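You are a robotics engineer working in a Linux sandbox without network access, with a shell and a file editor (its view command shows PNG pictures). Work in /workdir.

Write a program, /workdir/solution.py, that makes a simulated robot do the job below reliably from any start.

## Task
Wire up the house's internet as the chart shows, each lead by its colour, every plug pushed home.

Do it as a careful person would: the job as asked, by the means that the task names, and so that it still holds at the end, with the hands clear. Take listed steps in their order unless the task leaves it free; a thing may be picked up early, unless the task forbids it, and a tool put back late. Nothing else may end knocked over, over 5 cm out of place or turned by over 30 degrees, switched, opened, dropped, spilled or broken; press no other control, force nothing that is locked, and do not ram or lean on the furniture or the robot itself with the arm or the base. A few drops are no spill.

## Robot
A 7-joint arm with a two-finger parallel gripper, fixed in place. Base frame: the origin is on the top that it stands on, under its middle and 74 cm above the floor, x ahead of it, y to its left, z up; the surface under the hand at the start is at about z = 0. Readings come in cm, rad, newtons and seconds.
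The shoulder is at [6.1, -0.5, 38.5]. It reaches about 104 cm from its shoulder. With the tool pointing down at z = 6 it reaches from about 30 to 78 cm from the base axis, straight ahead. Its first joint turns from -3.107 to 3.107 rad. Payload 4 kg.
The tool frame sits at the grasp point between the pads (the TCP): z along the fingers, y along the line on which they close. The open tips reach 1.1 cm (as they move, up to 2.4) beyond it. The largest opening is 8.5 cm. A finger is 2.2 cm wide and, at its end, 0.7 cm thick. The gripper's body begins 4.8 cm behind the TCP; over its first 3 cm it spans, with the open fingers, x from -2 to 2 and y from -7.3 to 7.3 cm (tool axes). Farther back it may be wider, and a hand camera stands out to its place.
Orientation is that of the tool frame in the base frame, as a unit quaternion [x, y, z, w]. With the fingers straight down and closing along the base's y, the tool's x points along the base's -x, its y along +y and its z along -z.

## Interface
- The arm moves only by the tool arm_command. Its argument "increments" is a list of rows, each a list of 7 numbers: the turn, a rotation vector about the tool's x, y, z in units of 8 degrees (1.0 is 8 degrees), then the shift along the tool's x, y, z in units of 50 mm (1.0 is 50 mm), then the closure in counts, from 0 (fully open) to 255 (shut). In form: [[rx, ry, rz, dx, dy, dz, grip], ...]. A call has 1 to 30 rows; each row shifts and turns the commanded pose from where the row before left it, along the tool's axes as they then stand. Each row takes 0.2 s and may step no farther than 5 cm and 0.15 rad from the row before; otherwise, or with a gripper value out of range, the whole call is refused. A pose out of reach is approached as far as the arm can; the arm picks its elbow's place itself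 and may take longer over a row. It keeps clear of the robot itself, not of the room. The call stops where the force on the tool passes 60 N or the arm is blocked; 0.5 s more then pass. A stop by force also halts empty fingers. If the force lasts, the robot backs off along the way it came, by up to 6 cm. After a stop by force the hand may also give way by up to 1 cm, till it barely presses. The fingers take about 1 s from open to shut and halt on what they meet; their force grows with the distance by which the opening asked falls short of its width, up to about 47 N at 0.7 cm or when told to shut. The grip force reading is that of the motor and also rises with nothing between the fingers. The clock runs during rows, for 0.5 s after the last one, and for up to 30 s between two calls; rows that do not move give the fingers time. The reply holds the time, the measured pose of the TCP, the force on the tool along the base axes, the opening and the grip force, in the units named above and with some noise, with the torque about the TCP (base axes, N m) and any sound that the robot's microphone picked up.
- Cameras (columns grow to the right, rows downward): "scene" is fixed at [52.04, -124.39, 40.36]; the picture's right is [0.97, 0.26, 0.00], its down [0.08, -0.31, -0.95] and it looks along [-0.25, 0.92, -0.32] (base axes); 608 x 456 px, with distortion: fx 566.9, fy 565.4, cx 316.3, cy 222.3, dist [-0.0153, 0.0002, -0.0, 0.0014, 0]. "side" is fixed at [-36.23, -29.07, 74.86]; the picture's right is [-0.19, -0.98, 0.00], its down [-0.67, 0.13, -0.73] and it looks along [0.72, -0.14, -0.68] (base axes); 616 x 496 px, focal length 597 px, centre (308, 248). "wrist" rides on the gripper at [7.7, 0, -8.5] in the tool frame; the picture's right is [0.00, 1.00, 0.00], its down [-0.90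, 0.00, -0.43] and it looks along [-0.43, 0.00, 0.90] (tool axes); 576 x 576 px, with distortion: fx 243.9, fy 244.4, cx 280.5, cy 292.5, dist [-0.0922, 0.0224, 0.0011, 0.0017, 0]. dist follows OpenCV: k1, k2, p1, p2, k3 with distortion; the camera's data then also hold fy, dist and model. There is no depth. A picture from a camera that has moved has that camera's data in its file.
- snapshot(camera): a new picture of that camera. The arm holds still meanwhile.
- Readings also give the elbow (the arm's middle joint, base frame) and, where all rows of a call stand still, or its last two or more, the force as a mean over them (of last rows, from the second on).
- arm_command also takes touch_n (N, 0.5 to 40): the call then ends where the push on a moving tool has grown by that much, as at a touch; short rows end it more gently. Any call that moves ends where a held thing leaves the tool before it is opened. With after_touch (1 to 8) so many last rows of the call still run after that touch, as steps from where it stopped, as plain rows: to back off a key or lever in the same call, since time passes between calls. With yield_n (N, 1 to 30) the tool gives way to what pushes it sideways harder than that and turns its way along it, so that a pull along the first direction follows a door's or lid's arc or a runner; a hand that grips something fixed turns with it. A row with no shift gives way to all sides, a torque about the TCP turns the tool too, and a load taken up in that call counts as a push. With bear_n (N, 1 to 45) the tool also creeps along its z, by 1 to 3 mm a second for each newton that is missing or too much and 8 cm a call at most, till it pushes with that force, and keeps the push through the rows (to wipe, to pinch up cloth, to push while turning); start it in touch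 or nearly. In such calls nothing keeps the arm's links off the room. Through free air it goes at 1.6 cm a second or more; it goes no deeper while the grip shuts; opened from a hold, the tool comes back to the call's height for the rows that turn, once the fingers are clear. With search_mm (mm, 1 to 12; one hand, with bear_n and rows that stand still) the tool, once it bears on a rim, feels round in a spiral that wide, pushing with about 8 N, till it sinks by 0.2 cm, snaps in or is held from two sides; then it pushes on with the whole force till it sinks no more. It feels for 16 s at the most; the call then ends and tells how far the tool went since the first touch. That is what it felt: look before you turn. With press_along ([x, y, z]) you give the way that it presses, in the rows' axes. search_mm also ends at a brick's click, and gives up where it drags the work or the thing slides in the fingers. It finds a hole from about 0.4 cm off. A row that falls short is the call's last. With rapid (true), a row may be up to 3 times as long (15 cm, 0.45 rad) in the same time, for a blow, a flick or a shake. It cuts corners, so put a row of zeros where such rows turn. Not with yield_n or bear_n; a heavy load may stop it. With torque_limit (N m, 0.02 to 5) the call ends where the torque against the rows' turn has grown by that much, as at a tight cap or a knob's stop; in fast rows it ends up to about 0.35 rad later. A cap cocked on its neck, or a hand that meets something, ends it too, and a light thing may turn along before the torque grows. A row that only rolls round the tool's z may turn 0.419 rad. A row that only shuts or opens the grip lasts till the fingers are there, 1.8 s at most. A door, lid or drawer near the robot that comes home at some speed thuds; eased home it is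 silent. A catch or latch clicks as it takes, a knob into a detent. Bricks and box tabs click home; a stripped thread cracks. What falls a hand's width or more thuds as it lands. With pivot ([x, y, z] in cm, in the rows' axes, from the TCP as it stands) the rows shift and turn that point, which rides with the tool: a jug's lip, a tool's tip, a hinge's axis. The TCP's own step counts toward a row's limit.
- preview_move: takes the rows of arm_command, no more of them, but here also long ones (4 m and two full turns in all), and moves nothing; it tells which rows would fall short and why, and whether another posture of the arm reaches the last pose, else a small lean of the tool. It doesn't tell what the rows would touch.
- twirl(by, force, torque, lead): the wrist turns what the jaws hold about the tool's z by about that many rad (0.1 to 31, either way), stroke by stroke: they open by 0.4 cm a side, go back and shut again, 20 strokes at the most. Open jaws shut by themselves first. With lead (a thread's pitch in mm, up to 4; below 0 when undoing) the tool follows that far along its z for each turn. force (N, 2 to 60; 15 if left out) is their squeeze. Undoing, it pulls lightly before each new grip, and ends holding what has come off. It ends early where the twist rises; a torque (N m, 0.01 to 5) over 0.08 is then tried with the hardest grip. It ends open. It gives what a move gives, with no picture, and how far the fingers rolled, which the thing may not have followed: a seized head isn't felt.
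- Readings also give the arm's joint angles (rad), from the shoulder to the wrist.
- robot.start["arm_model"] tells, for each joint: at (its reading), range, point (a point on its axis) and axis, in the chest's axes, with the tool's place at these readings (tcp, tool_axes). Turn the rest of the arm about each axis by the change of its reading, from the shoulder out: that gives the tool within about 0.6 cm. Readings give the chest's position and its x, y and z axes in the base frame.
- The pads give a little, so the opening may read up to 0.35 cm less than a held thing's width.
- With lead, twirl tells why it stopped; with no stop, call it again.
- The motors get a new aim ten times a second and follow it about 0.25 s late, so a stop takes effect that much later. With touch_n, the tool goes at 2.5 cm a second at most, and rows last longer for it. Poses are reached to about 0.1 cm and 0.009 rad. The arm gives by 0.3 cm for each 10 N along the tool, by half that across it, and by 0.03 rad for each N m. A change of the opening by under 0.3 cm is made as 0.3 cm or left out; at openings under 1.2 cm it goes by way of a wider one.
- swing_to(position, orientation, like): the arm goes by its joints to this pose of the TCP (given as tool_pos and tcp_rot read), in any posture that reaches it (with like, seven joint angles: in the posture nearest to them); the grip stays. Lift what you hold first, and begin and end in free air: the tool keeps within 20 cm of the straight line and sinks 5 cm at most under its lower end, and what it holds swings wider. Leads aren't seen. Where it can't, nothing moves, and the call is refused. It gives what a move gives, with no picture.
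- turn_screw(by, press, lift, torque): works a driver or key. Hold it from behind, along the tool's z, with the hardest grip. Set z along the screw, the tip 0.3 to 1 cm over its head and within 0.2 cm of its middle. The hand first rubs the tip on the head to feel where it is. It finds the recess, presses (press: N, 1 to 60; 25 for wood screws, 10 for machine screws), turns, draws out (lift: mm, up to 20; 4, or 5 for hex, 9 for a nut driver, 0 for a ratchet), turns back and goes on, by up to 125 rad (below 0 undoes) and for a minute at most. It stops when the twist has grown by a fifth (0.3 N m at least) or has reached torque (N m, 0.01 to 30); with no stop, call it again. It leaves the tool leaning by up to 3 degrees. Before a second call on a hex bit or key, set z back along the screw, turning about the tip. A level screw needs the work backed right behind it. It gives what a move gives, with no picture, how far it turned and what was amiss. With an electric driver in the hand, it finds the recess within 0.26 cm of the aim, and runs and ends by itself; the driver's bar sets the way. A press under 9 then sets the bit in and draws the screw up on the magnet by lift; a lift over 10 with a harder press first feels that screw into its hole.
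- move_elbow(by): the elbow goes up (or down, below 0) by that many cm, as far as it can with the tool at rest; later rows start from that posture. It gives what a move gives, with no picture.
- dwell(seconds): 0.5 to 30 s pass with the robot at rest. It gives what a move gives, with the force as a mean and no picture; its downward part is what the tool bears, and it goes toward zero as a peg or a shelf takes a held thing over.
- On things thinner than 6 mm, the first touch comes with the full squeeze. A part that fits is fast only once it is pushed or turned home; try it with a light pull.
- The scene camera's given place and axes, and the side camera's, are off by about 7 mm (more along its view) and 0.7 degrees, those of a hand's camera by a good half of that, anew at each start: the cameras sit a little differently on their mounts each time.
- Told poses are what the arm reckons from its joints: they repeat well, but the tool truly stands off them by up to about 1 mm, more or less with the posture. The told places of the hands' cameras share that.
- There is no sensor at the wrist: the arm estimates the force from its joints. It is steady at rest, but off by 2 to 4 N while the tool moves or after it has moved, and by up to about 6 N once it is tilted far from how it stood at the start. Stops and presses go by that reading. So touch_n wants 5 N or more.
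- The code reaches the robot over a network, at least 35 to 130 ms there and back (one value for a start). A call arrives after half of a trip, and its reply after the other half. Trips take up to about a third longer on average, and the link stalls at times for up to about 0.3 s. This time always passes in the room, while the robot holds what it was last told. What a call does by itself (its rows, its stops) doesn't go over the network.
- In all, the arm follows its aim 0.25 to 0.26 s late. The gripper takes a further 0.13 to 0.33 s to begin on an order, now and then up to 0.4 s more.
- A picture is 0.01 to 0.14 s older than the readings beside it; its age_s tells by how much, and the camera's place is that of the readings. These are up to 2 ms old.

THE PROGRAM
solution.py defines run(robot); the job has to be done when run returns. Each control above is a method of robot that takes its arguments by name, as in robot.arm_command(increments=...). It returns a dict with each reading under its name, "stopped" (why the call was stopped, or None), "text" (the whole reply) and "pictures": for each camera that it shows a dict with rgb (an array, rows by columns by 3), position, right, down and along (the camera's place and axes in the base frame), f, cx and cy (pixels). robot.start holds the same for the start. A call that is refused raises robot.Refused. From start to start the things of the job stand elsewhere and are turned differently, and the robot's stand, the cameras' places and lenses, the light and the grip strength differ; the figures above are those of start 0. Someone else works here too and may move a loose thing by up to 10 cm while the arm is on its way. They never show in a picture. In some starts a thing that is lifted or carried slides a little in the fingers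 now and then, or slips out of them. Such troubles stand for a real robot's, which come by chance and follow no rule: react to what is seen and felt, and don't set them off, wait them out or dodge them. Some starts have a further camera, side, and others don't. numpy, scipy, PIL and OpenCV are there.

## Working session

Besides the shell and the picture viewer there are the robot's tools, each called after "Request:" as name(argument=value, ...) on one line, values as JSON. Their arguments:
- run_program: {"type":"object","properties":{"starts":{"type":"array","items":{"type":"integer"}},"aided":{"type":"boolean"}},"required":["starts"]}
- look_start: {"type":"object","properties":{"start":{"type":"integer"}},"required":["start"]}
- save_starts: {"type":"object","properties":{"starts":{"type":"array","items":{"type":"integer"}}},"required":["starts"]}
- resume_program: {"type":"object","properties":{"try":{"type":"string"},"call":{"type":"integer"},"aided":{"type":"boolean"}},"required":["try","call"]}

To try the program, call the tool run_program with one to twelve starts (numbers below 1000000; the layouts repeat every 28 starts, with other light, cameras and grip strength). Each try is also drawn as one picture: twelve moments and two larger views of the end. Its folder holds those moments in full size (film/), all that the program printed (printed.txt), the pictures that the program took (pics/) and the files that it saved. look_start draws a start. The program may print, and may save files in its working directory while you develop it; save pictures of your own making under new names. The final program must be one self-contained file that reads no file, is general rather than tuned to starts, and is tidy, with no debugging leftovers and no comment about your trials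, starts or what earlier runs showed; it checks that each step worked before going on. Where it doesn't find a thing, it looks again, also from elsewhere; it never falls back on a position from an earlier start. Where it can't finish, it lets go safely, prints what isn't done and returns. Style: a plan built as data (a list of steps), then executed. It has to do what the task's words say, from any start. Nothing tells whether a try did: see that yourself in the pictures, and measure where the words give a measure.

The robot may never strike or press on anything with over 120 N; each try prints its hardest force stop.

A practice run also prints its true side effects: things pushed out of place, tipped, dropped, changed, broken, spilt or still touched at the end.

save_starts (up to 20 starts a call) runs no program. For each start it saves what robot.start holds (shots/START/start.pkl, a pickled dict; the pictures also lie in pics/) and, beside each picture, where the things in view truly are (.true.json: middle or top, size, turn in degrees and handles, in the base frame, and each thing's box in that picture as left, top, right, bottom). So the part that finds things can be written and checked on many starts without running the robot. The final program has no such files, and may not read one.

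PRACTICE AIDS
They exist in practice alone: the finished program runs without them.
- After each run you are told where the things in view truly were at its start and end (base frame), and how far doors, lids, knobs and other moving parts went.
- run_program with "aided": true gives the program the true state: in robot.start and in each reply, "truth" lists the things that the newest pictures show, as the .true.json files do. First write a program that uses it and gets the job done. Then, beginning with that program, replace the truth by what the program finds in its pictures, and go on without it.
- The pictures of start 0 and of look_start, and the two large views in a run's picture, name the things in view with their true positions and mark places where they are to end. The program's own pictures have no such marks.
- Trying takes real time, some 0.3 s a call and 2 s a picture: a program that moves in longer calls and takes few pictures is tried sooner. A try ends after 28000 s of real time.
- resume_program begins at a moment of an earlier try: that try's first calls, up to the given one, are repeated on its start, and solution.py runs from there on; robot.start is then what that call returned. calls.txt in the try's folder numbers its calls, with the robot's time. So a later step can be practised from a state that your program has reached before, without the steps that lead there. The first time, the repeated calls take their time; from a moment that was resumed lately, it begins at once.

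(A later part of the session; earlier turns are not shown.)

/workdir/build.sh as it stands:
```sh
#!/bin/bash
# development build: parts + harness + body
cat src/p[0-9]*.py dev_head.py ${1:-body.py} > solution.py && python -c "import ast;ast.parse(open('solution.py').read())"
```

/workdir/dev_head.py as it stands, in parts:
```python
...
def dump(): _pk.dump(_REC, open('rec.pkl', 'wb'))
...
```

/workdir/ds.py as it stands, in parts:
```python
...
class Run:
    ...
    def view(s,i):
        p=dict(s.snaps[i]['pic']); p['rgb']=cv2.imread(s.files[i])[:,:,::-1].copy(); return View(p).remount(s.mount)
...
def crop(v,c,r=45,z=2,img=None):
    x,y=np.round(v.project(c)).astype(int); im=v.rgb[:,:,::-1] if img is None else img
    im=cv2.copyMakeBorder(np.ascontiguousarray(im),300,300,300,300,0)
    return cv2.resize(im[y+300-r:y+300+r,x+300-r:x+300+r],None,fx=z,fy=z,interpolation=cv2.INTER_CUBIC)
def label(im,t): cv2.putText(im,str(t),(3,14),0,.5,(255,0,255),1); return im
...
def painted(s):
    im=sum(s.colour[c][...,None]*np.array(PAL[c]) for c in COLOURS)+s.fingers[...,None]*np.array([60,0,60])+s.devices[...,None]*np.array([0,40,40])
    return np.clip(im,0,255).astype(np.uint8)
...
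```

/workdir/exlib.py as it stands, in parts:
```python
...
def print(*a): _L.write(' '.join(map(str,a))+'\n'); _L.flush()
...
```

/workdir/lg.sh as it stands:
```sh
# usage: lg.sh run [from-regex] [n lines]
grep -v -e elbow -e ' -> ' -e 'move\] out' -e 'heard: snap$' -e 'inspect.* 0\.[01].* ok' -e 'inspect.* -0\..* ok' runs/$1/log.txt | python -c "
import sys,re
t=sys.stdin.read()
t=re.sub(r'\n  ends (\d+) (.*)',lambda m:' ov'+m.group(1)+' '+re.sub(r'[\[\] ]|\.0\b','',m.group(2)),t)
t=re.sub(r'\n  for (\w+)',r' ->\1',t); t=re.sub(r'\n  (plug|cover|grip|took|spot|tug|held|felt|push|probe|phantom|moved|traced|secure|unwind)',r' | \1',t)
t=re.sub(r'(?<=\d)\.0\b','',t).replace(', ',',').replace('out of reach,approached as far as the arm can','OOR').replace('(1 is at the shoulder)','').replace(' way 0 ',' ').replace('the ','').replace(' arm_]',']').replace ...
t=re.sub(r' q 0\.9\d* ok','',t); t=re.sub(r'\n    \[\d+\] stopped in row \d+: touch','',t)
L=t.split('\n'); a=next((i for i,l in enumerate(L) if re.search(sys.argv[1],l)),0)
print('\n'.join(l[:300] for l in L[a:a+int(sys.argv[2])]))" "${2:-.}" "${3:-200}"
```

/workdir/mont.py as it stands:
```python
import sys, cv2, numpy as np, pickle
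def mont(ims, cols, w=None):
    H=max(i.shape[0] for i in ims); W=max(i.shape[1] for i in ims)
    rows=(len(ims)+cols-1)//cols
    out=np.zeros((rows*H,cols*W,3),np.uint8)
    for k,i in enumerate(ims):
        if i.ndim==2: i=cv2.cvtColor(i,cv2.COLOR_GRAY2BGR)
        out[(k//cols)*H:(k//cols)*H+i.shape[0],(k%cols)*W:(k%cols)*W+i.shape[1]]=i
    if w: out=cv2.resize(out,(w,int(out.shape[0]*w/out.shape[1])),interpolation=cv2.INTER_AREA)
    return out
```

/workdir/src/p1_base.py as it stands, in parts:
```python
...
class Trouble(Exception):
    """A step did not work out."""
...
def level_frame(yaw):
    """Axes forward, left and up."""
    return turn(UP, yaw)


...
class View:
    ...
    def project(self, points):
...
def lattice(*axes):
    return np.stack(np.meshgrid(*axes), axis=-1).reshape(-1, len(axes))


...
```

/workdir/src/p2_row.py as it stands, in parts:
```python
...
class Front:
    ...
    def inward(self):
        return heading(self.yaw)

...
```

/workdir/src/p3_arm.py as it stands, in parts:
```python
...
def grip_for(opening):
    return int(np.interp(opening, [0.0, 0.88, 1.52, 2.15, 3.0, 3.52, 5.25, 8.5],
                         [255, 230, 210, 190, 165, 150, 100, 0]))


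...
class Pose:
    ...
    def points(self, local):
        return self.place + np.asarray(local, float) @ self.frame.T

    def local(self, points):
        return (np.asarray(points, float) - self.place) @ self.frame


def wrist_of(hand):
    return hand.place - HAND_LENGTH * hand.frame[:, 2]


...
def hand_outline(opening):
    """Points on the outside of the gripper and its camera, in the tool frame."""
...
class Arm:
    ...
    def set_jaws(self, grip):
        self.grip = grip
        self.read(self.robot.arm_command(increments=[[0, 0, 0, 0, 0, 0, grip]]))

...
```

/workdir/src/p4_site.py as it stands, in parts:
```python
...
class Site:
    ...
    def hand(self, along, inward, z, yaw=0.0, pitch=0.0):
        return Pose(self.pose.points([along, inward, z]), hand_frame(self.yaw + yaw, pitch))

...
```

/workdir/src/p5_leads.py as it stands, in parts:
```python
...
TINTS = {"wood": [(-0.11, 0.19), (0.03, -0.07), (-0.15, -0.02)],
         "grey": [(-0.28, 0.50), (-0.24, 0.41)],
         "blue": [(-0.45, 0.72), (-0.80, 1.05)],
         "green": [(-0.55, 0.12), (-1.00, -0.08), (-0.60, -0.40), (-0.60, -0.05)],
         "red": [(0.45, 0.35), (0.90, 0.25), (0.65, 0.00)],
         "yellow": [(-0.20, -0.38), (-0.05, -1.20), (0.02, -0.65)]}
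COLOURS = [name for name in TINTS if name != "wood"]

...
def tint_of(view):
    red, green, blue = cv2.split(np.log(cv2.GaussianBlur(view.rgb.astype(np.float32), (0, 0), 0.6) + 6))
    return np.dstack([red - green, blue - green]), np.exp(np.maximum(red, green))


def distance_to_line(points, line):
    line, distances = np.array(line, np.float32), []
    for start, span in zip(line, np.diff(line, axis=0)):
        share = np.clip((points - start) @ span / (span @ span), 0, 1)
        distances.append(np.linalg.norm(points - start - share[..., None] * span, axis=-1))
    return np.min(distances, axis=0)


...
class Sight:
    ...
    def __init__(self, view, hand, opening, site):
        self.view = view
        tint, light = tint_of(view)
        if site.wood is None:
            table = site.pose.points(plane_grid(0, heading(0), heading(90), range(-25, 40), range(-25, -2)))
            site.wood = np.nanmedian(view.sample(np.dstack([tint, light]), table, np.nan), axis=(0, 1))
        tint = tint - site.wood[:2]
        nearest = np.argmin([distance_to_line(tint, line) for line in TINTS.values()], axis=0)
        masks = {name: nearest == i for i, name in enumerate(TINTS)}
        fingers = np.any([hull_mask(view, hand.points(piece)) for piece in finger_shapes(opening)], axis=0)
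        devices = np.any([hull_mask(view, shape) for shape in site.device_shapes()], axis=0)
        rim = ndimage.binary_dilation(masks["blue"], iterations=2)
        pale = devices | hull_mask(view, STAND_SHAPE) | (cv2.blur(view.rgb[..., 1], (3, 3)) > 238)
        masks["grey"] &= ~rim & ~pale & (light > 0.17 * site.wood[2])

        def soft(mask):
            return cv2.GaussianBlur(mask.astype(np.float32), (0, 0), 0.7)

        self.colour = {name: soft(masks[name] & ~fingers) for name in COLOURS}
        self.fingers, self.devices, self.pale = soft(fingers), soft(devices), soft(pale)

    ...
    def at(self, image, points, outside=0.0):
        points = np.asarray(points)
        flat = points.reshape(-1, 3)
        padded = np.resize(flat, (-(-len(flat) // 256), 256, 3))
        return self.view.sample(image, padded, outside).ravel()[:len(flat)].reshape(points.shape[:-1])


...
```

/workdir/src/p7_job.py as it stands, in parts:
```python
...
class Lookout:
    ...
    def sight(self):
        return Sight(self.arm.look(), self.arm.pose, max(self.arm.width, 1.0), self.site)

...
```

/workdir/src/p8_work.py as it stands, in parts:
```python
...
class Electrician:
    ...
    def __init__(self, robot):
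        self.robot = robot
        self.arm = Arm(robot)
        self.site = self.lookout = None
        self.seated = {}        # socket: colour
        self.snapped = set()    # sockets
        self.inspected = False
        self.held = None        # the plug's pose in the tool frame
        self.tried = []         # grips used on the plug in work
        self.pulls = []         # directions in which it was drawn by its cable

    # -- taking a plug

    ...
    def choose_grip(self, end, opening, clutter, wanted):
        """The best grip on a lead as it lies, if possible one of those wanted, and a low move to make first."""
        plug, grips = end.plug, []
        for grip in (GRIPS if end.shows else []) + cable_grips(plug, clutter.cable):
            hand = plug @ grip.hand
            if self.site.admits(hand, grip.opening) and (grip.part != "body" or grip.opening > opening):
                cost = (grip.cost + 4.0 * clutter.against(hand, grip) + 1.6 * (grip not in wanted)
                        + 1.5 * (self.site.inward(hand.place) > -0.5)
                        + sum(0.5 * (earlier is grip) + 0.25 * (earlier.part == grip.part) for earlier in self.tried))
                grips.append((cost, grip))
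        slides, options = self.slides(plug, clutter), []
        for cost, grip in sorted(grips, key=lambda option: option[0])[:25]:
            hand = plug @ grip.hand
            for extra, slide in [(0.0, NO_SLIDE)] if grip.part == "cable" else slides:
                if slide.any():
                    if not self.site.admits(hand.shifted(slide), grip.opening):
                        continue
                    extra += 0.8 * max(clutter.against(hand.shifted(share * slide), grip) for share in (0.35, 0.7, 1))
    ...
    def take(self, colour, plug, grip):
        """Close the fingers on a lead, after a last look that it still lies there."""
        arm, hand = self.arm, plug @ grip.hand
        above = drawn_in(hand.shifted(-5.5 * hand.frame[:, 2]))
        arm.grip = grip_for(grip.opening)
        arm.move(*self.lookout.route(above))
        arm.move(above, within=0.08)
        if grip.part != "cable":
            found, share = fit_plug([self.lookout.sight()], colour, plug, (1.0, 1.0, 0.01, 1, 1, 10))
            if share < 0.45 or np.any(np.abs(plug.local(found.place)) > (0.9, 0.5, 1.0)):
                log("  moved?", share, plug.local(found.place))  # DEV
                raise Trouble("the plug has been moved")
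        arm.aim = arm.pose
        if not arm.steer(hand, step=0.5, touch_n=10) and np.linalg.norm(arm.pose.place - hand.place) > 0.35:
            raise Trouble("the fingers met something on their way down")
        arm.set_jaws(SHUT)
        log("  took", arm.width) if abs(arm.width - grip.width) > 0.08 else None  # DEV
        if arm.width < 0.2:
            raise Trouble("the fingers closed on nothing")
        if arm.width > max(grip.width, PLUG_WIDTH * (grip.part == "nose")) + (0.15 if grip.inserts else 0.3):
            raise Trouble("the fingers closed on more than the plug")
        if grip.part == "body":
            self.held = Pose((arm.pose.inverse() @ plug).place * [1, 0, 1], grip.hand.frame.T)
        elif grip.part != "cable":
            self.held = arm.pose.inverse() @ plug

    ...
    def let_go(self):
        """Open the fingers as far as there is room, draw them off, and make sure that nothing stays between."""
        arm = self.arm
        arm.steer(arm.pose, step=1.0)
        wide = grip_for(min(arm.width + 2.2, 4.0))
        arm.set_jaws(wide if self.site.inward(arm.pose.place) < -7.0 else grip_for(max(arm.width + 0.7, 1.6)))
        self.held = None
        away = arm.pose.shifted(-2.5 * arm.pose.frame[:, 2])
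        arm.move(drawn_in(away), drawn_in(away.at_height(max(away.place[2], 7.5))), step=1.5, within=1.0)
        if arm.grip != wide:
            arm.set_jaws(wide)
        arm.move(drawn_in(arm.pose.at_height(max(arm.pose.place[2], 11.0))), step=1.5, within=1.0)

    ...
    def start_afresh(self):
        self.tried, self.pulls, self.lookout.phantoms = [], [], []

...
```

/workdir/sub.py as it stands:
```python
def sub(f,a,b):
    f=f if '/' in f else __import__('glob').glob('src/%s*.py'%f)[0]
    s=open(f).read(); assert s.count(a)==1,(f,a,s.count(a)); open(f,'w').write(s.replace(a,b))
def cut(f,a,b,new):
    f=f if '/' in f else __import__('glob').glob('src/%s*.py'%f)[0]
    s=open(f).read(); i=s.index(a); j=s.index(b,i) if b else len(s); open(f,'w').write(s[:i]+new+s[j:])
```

```bash
cd /workdir && cat > t_a.py <<'EOF'
from ds import *
r=Run('022_start5')
for c in r.rec['calls']:
    if c[0] in (438,439,440,441,442,472,473,498,499,525,526,556,557,558,559,560):
        h=Pose(np.array(c[3],float),Rotation.from_quat(c[4]).as_matrix())
        print(c[0],c[1],r.site.pose.local(h.place).round(2),'F',(np.array(c[5])@r.site.pose.frame).round(1),c[6],'wrist',r.site.pose.local(wrist_of(h)).round(1),'elbow',r.site.pose.local(np.array(c[8])).round(1))
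ims=[]
for i in (73,74,75,76):
    v=r.view(i); p=r.site.pose.points([7.3,-6,0.7]); ims.append(label(crop(v,p,90,2),i))
cv2.imwrite('tmp/a.png',mont(ims,4))
EOF
python t_a.py
```

```text
438 arm_command [ 8.4  -7.21  8.24] F [ 0.5  0.8 -0.1] 2.15 wrist [ 12.2 -10.9  38.7] elbow [-12.8 -20.8  55. ]
439 arm_command [ 8.53 -7.13  8.24] F [ 0.8 -0.1 -0.2] 2.15 wrist [ 12.3 -11.1  38.7] elbow [-12.8 -21.   54.8]
441 arm_command [ 7.91 -6.68  3.95] F [0.2 0.1 2.4] 2.15 wrist [ 11.8 -10.4  34.4] elbow [-11.7 -20.8  52.6]
442 arm_command [ 7.92 -6.69  3.95] F [0.2 0.2 2.5] 2.15 wrist [ 11.8 -10.4  34.4] elbow [-11.6 -20.9  52.5]
473 arm_command [ 8.16 -6.59  3.94] F [ 1.7 -0.4 -0.3] 2.77 wrist [ 11.8 -10.2  34.5] elbow [ -9.7 -13.2  57.2]
499 arm_command [ 8.38 -6.85  4.03] F [ 0.4 -1.4  2.2] 2.77 wrist [ 16.4 -13.7  33.1] elbow [ -9.3 -18.   50.8]
526 arm_command [ 8.21 -6.62  3.93] F [ 0.8 -1.6  3.1] 2.77 wrist [ 12.3 -10.1  34.4] elbow [-11.2 -20.1  52.8]
556 arm_command [ 8.23 -6.48  3.16] F [-0.1  0.5  2.8] 1.59 wrist [ 12.4 -10.   33.6] elbow [ -9.  -11.9  56.7]
557 arm_command [ 7.08 -4.04  9.46] F [ 0.3 -1.7  0.2] 1.59 wrist [ 7.  -9.4 39.9] elbow [-13.   -8.9  64.3]
559 arm_command [ 7.11 -4.02  5.77] F [ 1.9 -0.5  1.7] 1.59 wrist [ 7.2 -9.5 36.2] elbow [-11.1  -9.4  61.8]
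560 arm_command [ 7.14 -3.89  5.89] F [ 1.8 -0.7  1.3] 1.59 wrist [ 7.3 -9.4 36.4] elbow [-11.2  -9.3  61.8]
```

View /workdir/tmp/a.png

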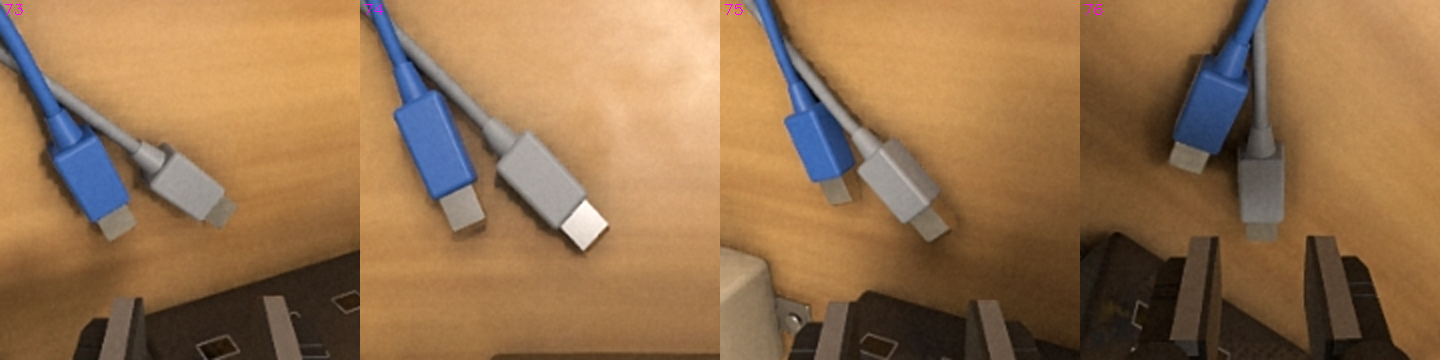

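```bash
cd /workdir && cat > /tmp/e2.py <<'EOF'
from sub import *
sub('p8','''        self.pulls = []         # directions in which it was drawn by its cable
''','''        self.pulls = []         # directions in which it was drawn by its cable
        self.blocked = []       # places that the fingers could not get down to
''')
sub('p8','''                        + 1.5 * (self.site.inward(hand.place) > -0.5)
''','''                        + 1.5 * (self.site.inward(hand.place) > -0.5)
                        + sum(1.5 * (np.linalg.norm((hand.place - place)[:2]) < 1.1) for place in self.blocked)
''')
sub('p8','''            raise Trouble("the fingers met something on their way down")''','''            self.blocked.append(hand.place)
            raise Trouble("the fingers met something on their way down")''')
sub('p8','self.tried, self.pulls, self.lookout.phantoms = [], [], []','self.tried, self.pulls, self.blocked, self.lookout.phantoms = [], [], [], []')
EOF
PYTHONPATH=. python /tmp/e2.py; ./lg.sh 022_start14 | cut -c1-250 | grep -n "" | grep -A1 -e yellow
```

```text
2:yellow t 39 snap 15 call 37 ASIDE ov2 -2,-5,6,-4 ->LAN | plug [-2,-4.9,0.7] [2,0,-0] q 0.73 ok | grip 0 body SHIFT cost 1.6   | spot [-18.3,-12] 0 c 1.02 ov2 -18,-12,4,-7
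3:yellow t 85 snap 22 call 68  ov2 4,-7,-18,-12 ->WAN | plug [3.8,-6.6,0.7] [-22,3,2] q 0.8 TRUE d=[-0.09,-0.1,0.15] yaw-1 tilt87 | grip 44 boot SHIFT cost 2.2 way 0.01   | spot [-0.7,-10.5] -25 c 0.51
4:yellow t 117 snap 26 call 90  ov2 -18,-12,-1,-10 ->WAN | plug [-0.9,-10.5,0.7] [-15,1,2] q 0.68 ok | grip 0 body in cost 0.01   ov2 16,-14,8,-13
5:blue t 172 snap 36 call 138  ov2 8,-13,16,-14 ->102 | plug [16,-14.1,0.8] [-7,1,-0] q 0.86 ok | grip 0 body in cost 0.04 way 0.01  
--
17:yellow t 787 snap 128 call 616  ov2 7,-16 ->LAN | phantom 0.5
18:  TROUBLE plug is not where it was seen [2.6,-15.8,9.2]
19:yellow t 804 snap 131 call 630  | traced 42.5 [6.04,-16.08,2.98] ov3 6,-16TRACED ->LAN | phantom 0.47 | cover 0.25 | grip [-11.2,-0.4] cable SHIFT cost 2.46   | took 0.32 | tug [-14,-2] to [-8,-16] c 3.11
20:yellow t 846 snap 137 call 659  | traced 42.5 [-5.44,-14.02,3.18] ov3 -5,-14TRACED ->LAN | phantom 0.39 | grip [-6.2,-0.2] cable SHIFT cost 2.51   | took 0.36 | tug [-10,-5] to [-15,-15] c 2.42
21:yellow t 890 snap 143 call 690 
22:    [692] heard: thud ov2 -6,-10 ->LAN | phantom 0.57
--
24:yellow t 914 snap 148 call 710  | unwind [-2.39,0.91,-0.79,2.3,0.17,0.21,-0.65] | traced 42.5 [-4.78,-10.39,1.57] ov3 -5,-10TRACED ->LAN | phantom 0.56 | cover 0.12 | grip [-4.5,-0] cable SHIFT cost 2.68   | took 0.36 | tug [-5,-10] to [-12,-18] c 1.
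25:yellow t 963 snap 154 call 742  ov3 -16,-15 ->LAN | plug [-16.1,-14.9,0.7] [22,1,-1] q 0.64 ok | grip 2 body in cost 0.06  
26:  inspect yellow LAN 0.02 TRUE d=[-0.19,-0.11,0.02] yaw+1 tilt90
27:  inspect yellow WAN -0.02 TRUE d=[-0.16,-0.05,0.02] yaw-1 tilt90
28:  inspect blue 1 -0.02 TRUE d=[-0.16,-0.09,0.02] yaw+0 tilt90
```

```bash
cd /workdir && grep -n -B8 -A6 "\[312" runs/022_start16/log.txt | cut -c1-220; cat t_push.py; python t_push.py 022_start16 300 318
```

```text
38-  push -0.25 13 
39-  push -0.28 10 
40-  push -0.25 10 
41-  push -0.04 13 
42-  push -0.29 12 
43-  push -0.3 11 
44-  TROUBLE the plug does not go in [33.5, -6.0, 5.2]
45-  spot [16.0, -12.0] 0 c 1.2
46:    [312 arm_] stopped in row 1: the force on the tool passed its limit at 60 N (the readings are from after the stop)
47-grey t 359 snap 52 call 314 
48-  ends 2 [[7.0, -7.0], [17.0, -7.0]] 
49-  for 106
50-  plug [16.5, -7.6, 0.6] [-24.0, 0.0, 4.0] q 0.83 ok
51-  grip 22 boot in cost 1.51 way 0.0  
52-    [348 arm_] heard: snap
from ds import *
r=Run(sys.argv[1]); a,b=int(sys.argv[2]),int(sys.argv[3])
for c in r.rec['calls']:
    if a<=c[0]<=b:
        p=r.site.pose.local(np.array(c[3])); f=np.array(c[5])@r.site.pose.frame
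        if p[2]<7.2:
            R=r.site.pose.frame.T@Rotation.from_quat(c[4]).as_matrix()@np.diag([-1,1,-1.]); e=Rotation.from_matrix(R).as_euler('ZYX',degrees=True)-[90,0,0]
            print(c[0],'t%.1f'%c[2],p.round(2),e.round(1),'F',f.round(0),'w',c[6],(c[9] or '')[:40])
300 t333.8 [33.07 -5.81  5.33] [  0.4  -0.3 -13.7] F [-0.  0. -1.] w 0.75 
301 t334.6 [33.37 -5.95  5.26] [ -0.1   0.3 -13.9] F [-0.  1. -1.] w 0.75 
302 t335.9 [33.38 -5.61  5.17] [ -0.2   0.3 -13.8] F [ 0. -0. -0.] w 0.75 
303 t337.0 [33.46 -5.6   5.25] [  0.1   0.6 -14.4] F [-1. -5. -0.] w 0.75 
304 t338.2 [33.45 -5.6   5.28] [  0.    0.6 -13.7] F [  2. -11.  -1.] w 0.75 
305 t339.5 [33.45 -6.    5.21] [ -0.1   0.5 -14.1] F [-1.  1. -2.] w 0.75 
306 t340.2 [33.45 -6.13  5.14] [ -0.1   0.9 -14.3] F [-1.  0. -1.] w 0.75 
307 t341.3 [33.49 -6.86  5.04] [ -0.    1.4 -14.5] F [-0.  0. -2.] w 0.75 
310 t354.0 [ 15.48 -14.83   3.09] [ -0.    0.1 -13.8] F [-0. -0.  4.] w 0.75 
311 t354.7 [ 15.33 -14.8    3.06] [  0.    0.1 -13.7] F [-0.  1.  1.] w 0.75 
312 t355.9 [ 15.45 -15.09   3.34] [  0.1   0.6 -14.2] F [-0.  2. -1.] w 2.92 stopped in row 1: the force on the tool 
```

```bash
cd /workdir && cat > /tmp/e3.py <<'EOF'
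from sub import *
sub('p8','''        wide = grip_for(min(arm.width + 2.2, 4.0))
        arm.set_jaws(wide if self.site.inward(arm.pose.place) < -7.0 else grip_for(max(arm.width + 0.7, 1.6)))
''','''        wide = min(arm.width + 2.2, 4.0)
        roomy = self.site.inward(arm.pose.place) < -7.0 and arm.pose.points(hand_outline(wide))[:, 2].min() > 0.1
        arm.set_jaws(grip_for(wide if roomy else max(arm.width + 0.7, 1.6)))
''')
sub('p8','''        if arm.grip != wide:
            arm.set_jaws(wide)
''','''        if not roomy:
            arm.set_jaws(grip_for(wide))
''')
EOF
PYTHONPATH=. python /tmp/e3.py; cat > t_a.py <<'EOF'
from ds import *
r=Run('022_start14')
r.sight(10) if False else None
# wood as in the run
first=next(i for i in range(len(r.snaps)) if r.snaps[i]['pic']['position'][2]>30 and i>8)
r.sight(first); print(first,r.site.wood)
ims=[]
for i,p in ((17,[-2,-4.9,.7]),(129,[6,-16,2.5]),(130,[6,-16,2.5]),(146,[-5,-10.3,1.2]),(157,[-16,-14.9,.7])):
    s=r.sight(i); p=r.site.pose.points(p); ims+= [label(crop(s.view,p,70,2),i),crop(s.view,p,70,2,painted(s))]
cv2.imwrite('tmp/a.png',mont(ims[::2]+ims[1::2],5))
EOF
python t_a.py
```

```text
10 [  0.25344595  -0.5266193  214.79662   ]
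```

View /workdir/tmp/a.png

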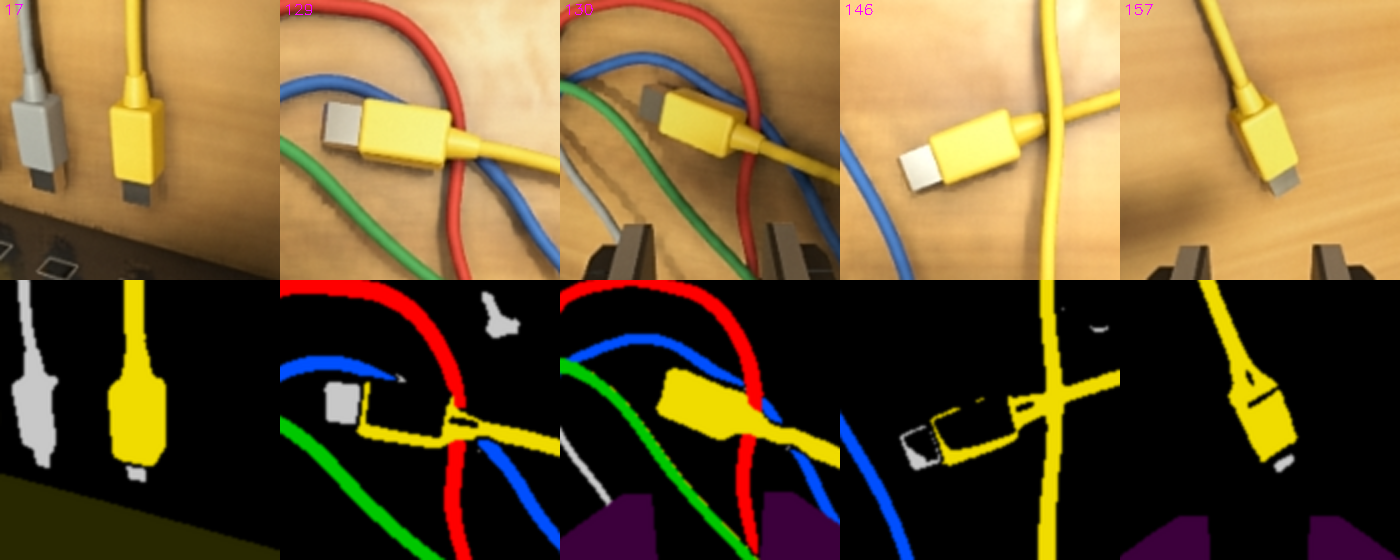

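```bash
cd /workdir && nproc && cat > t_col.py <<'EOF'
from ds import *
from multiprocessing import Pool
def work(d):
    r=Run(d); out={c:[] for c in COLOURS+['wood']}
    if not hasattr(r,'site'): return d,None
    first=next((i for i in range(len(r.snaps)) if r.snaps[i]['pic']['position'][2]>30 and i>8),None)
    if first is None: return d,None
    r.sight(first); W=r.site.wood
    rng=np.random.default_rng(0)
    for i in range(first,min(len(r.snaps),200),2):
        v=r.view(i); tint,light=tint_of(v); T=np.dstack([tint-W[:2],v.rgb.astype(np.float32)]).astype(np.float32)
        def samp(P):
            px=v.project(P).round().astype(int); ok=(px>=5).all(1)&(px<570).all(1); return T[px[ok,1],px[ok,0]]
        s=r.sight(i)
        for t in r.snaps[i]['truth'] or []:
            if t['name'].endswith(' plug') and abs(t['tilt']-90)<6 and t['centre'][2]<1.2 and np.linalg.norm(v.place-t['centre'])<40:
                p=Pose(np.array(t['centre'],float),level_frame(t['yaw']+90))
                P=p.points(lattice([-0.6,0,0.6],[-.3,.3],[0.68]))
                if s.at(s.fingers,P,1.0).max()<0.01: out[t['name'].split()[0]].append(samp(P))
        P=r.site.pose.points(np.c_[rng.uniform(-40,50,400),rng.uniform(-28,-2,400),np.zeros(400)])
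        far=ndimage.binary_dilation((sum(s.colour.values())+s.fingers+s.devices)>0.3,iterations=9).astype(np.float32)
        P=P[(s.at(far,P,1.0)<0.01)&(np.linalg.norm(P-v.place,axis=1)<45)&((P-v.place)@v.axes[:,2]>5)]
        if len(P): out['wood'].append(samp(P))
    return d,dict(W=W,**{k:np.concatenate(v) if v else np.zeros((0,5)) for k,v in out.items()})
if __name__=='__main__':
    ds=sorted(sum([glob.glob('runs/%s_*'%a) for a in ('013','014','016','022')],[]))
    with Pool(4) as p: R=dict(p.map(work,ds))
    pickle.dump(R,open('tmp/col.pkl','wb'))
EOF
time python t_col.py; cat > t_a.py <<'EOF'
from ds import *
R=pickle.load(open('tmp/col.pkl','rb')); ims=[]; seen=set()
for d,o in R.items():
    if o is None or d.split('start')[1] in seen: continue
    seen.add(d.split('start')[1])
    im=np.zeros((330,200,3),np.uint8); f=lambda t:(int((t[0]+.55)*220),int((0.6-t[1])*220))
    for k,col in (('wood',(60,110,170)),('grey',(200,200,200)),('yellow',(0,255,255)),('green',(0,255,0))):
        for t in o[k][:6000]:
            x,y=f(t)
            if 0<=x<200 and 0<=y<330: im[y,x]=col
    for k in ('wood','yellow','grey'): cv2.polylines(im,[np.int32([f(t) for t in TINTS[k]])],False,(255,0,255))
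    ims.append(label(im,d[5:]))
cv2.imwrite('tmp/a.png',mont(ims,9))
EOF
python t_a.py
```

```text
2
real	2m50.106s
user	5m25.745s
sys	0m5.361s
```

View /workdir/tmp/a.png

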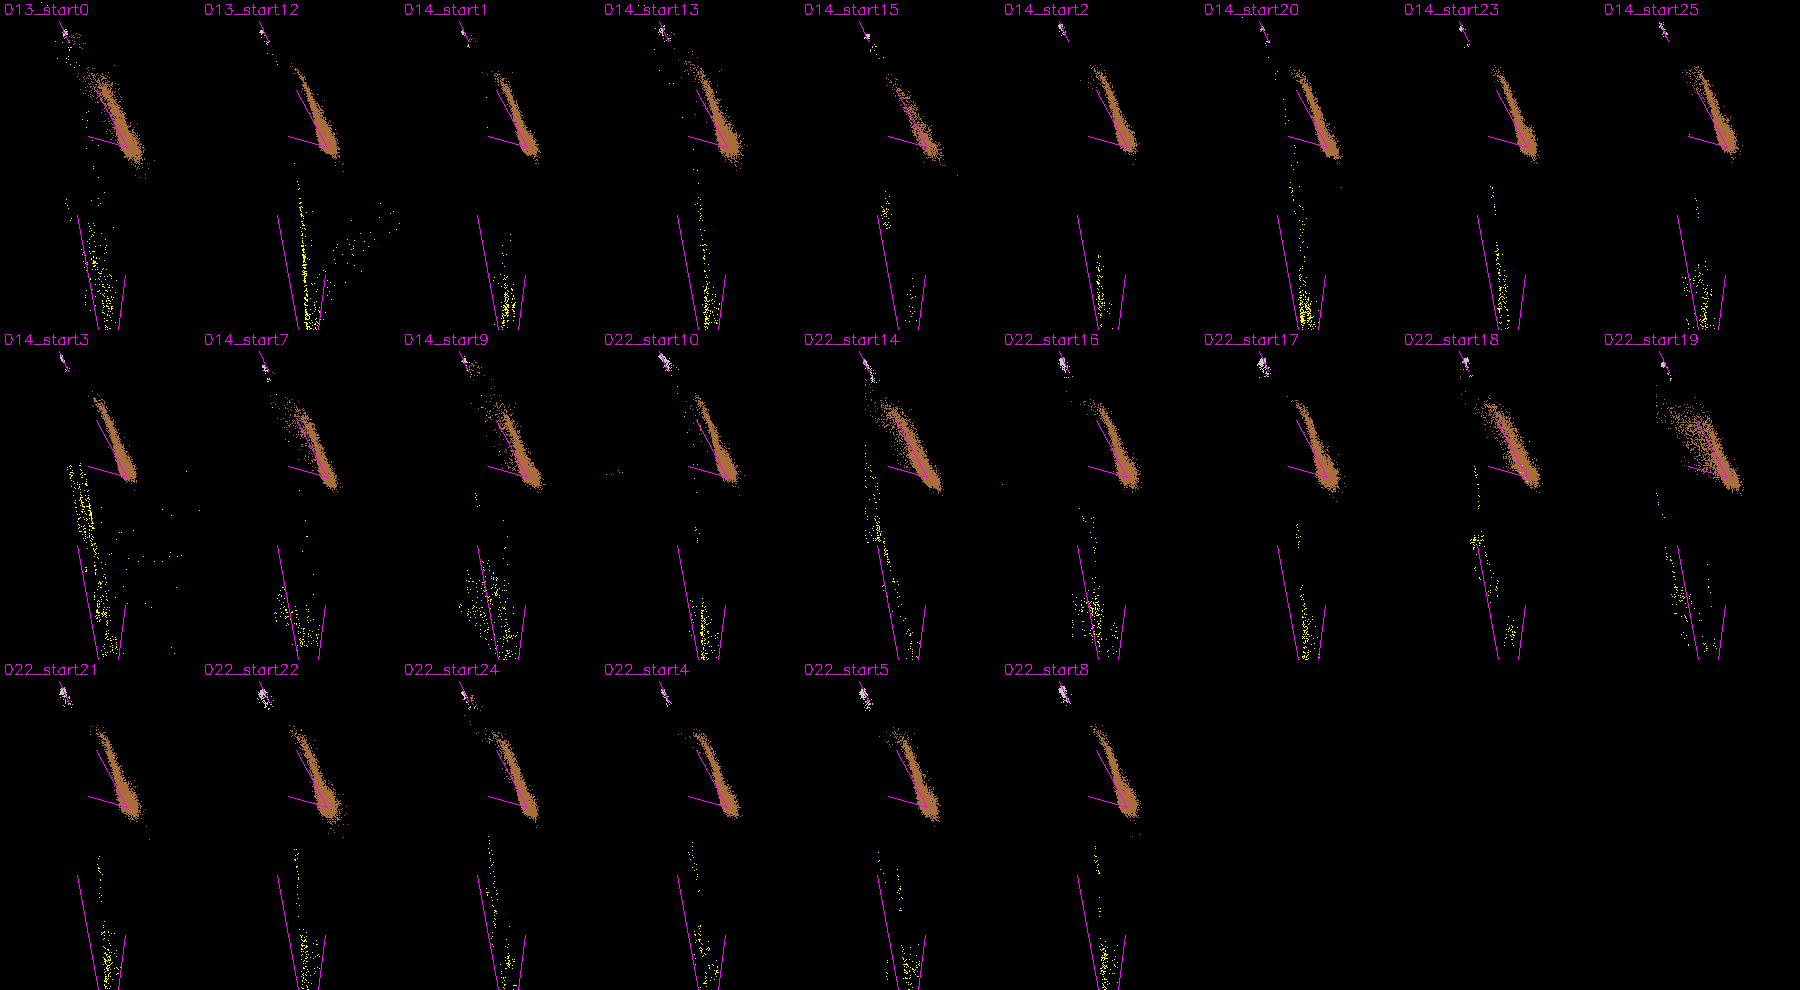

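```bash
cd /workdir && cat > t_a.py <<'EOF'
from ds import *
R=pickle.load(open('tmp/col.pkl','rb'))
L=[(-0.12,-0.30),(-0.20,-0.10)]
for d,o in R.items():
    if o is None: continue
    def cls(t,T): return np.argmin([distance_to_line(t[:,:2].astype(np.float32),l) for l in T.values()],axis=0)
    T2=dict(TINTS); T2['glare']=L
    y,w=o['yellow'],o['wood']
    if not len(y): continue
    a,b=cls(y,TINTS),cls(y,T2); gl=y[(b==6)&(a!=5)]; wg=w[cls(w,T2)==6]
    if (a!=5).mean()>0.02 or len(wg)>3:
        print(d[5:],'W',o['W'].round(2),'y ok %.2f -> %.2f'%((a==5).mean(),(b>=5).mean()),'G/W',(np.percentile(gl[:,3],[5,50])/o['W'][2]).round(2) if len(gl) else '', 'wood->glare %.4f'%(len(wg)/len(w)), np.median(wg,axis=0).round(2) if len(wg) else '')
EOF
python t_a.py
```

```text
013_start0 W [  0.3   -0.52 222.86] y ok 0.84 -> 0.86 G/W [0.57 0.7 ] wood->glare 0.0000 
013_start12 W [  0.25  -0.42 192.45] y ok 0.86 -> 0.87 G/W [0.67 0.67] wood->glare 0.0000 
014_start0 W [  0.3   -0.52 223.06] y ok 0.90 -> 0.92 G/W [0.68 0.85] wood->glare 0.0000 
014_start1 W [  0.28  -0.48 197.11] y ok 0.97 -> 0.97 G/W  wood->glare 0.0000 
014_start13 W [  0.25  -0.44 167.07] y ok 0.88 -> 0.89 G/W [0.67 0.8 ] wood->glare 0.0000 
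014_start20 W [  0.26  -0.54 177.24] y ok 0.89 -> 0.90 G/W [0.62 0.63] wood->glare 0.0000 
014_start3 W [  0.27  -0.5  202.95] y ok 0.73 -> 0.93 G/W [1.07 1.14] wood->glare 0.0000 
014_start7 W [  0.23  -0.42 223.24] y ok 0.93 -> 0.94 G/W [0.6 0.6] wood->glare 0.0000 
014_start9 W [  0.28  -0.5  213.42] y ok 0.94 -> 0.95 G/W [1.09 1.1 ] wood->glare 0.0000 
016_start0 W [  0.3   -0.52 222.42] y ok 0.98 -> 1.00 G/W [0.98 0.98] wood->glare 0.0000 
016_start3 W [  0.27  -0.49 213.47] y ok 0.89 -> 0.97 G/W [1.01 1.04] wood->glare 0.0000 
016_start9 W [  0.28  -0.5  213.71] y ok 0.96 -> 1.00 G/W [1.04 1.06] wood->glare 0.0000 
022_start14 W [  0.25  -0.53 214.8 ] y ok 0.84 -> 0.97 G/W [1.04 1.11] wood->glare 0.0001 [-2.20e-01 -7.00e-02  2.48e+02  2.40e+02  1.30e+02]
022_start18 W [  0.27  -0.54 226.64] y ok 0.85 -> 0.94 G/W [1.01 1.03] wood->glare 0.0001 [-2.10e-01 -6.00e-02  2.51e+02  2.35e+02  1.27e+02]
```

```bash
cd /workdir && cat > /tmp/e4.py <<'EOF'
from sub import *
sub('p5','''COLOURS = [name''','''PALE_YELLOW = [(-0.20, -0.10), (-0.12, -0.30)]        # only where it is as bright as the wood
COLOURS = [name''')
sub('p5','''        nearest = np.argmin([distance_to_line(tint, line) for line in TINTS.values()], axis=0)
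''','''        distances = {name: distance_to_line(tint, line) for name, line in TINTS.items()}
        dull = view.rgb[..., 1] < 0.92 * site.wood[2]
        distances["yellow"] = np.minimum(distances["yellow"], distance_to_line(tint, PALE_YELLOW) + dull)
        nearest = np.argmin(list(distances.values()), axis=0)
''')
EOF
PYTHONPATH=. python /tmp/e4.py; cat > t_a.py <<'EOF'
from ds import *
ims=[]
for d,L in (('022_start14',((129,[6,-16,2.5]),(146,[-5,-10.3,1.2]))),('022_start19',((20,None),(40,None))),('014_start3',((22,None),)),('022_start18',((30,None),))):
    r=Run(d); r.sight(next(i for i in range(len(r.snaps)) if r.snaps[i]['pic']['position'][2]>30 and i>8))
    for i,p in L:
        s=r.sight(i); ims+=[label(cv2.resize(s.view.rgb[:,:,::-1],(300,300),interpolation=cv2.INTER_AREA),d[4:]+' %d'%i),cv2.resize(painted(s),(300,300),interpolation=cv2.INTER_AREA)]
cv2.imwrite('tmp/a.png',mont(ims[::2]+ims[1::2],6))
EOF
python t_a.py; ./build.sh
```

```text
(no output)
```

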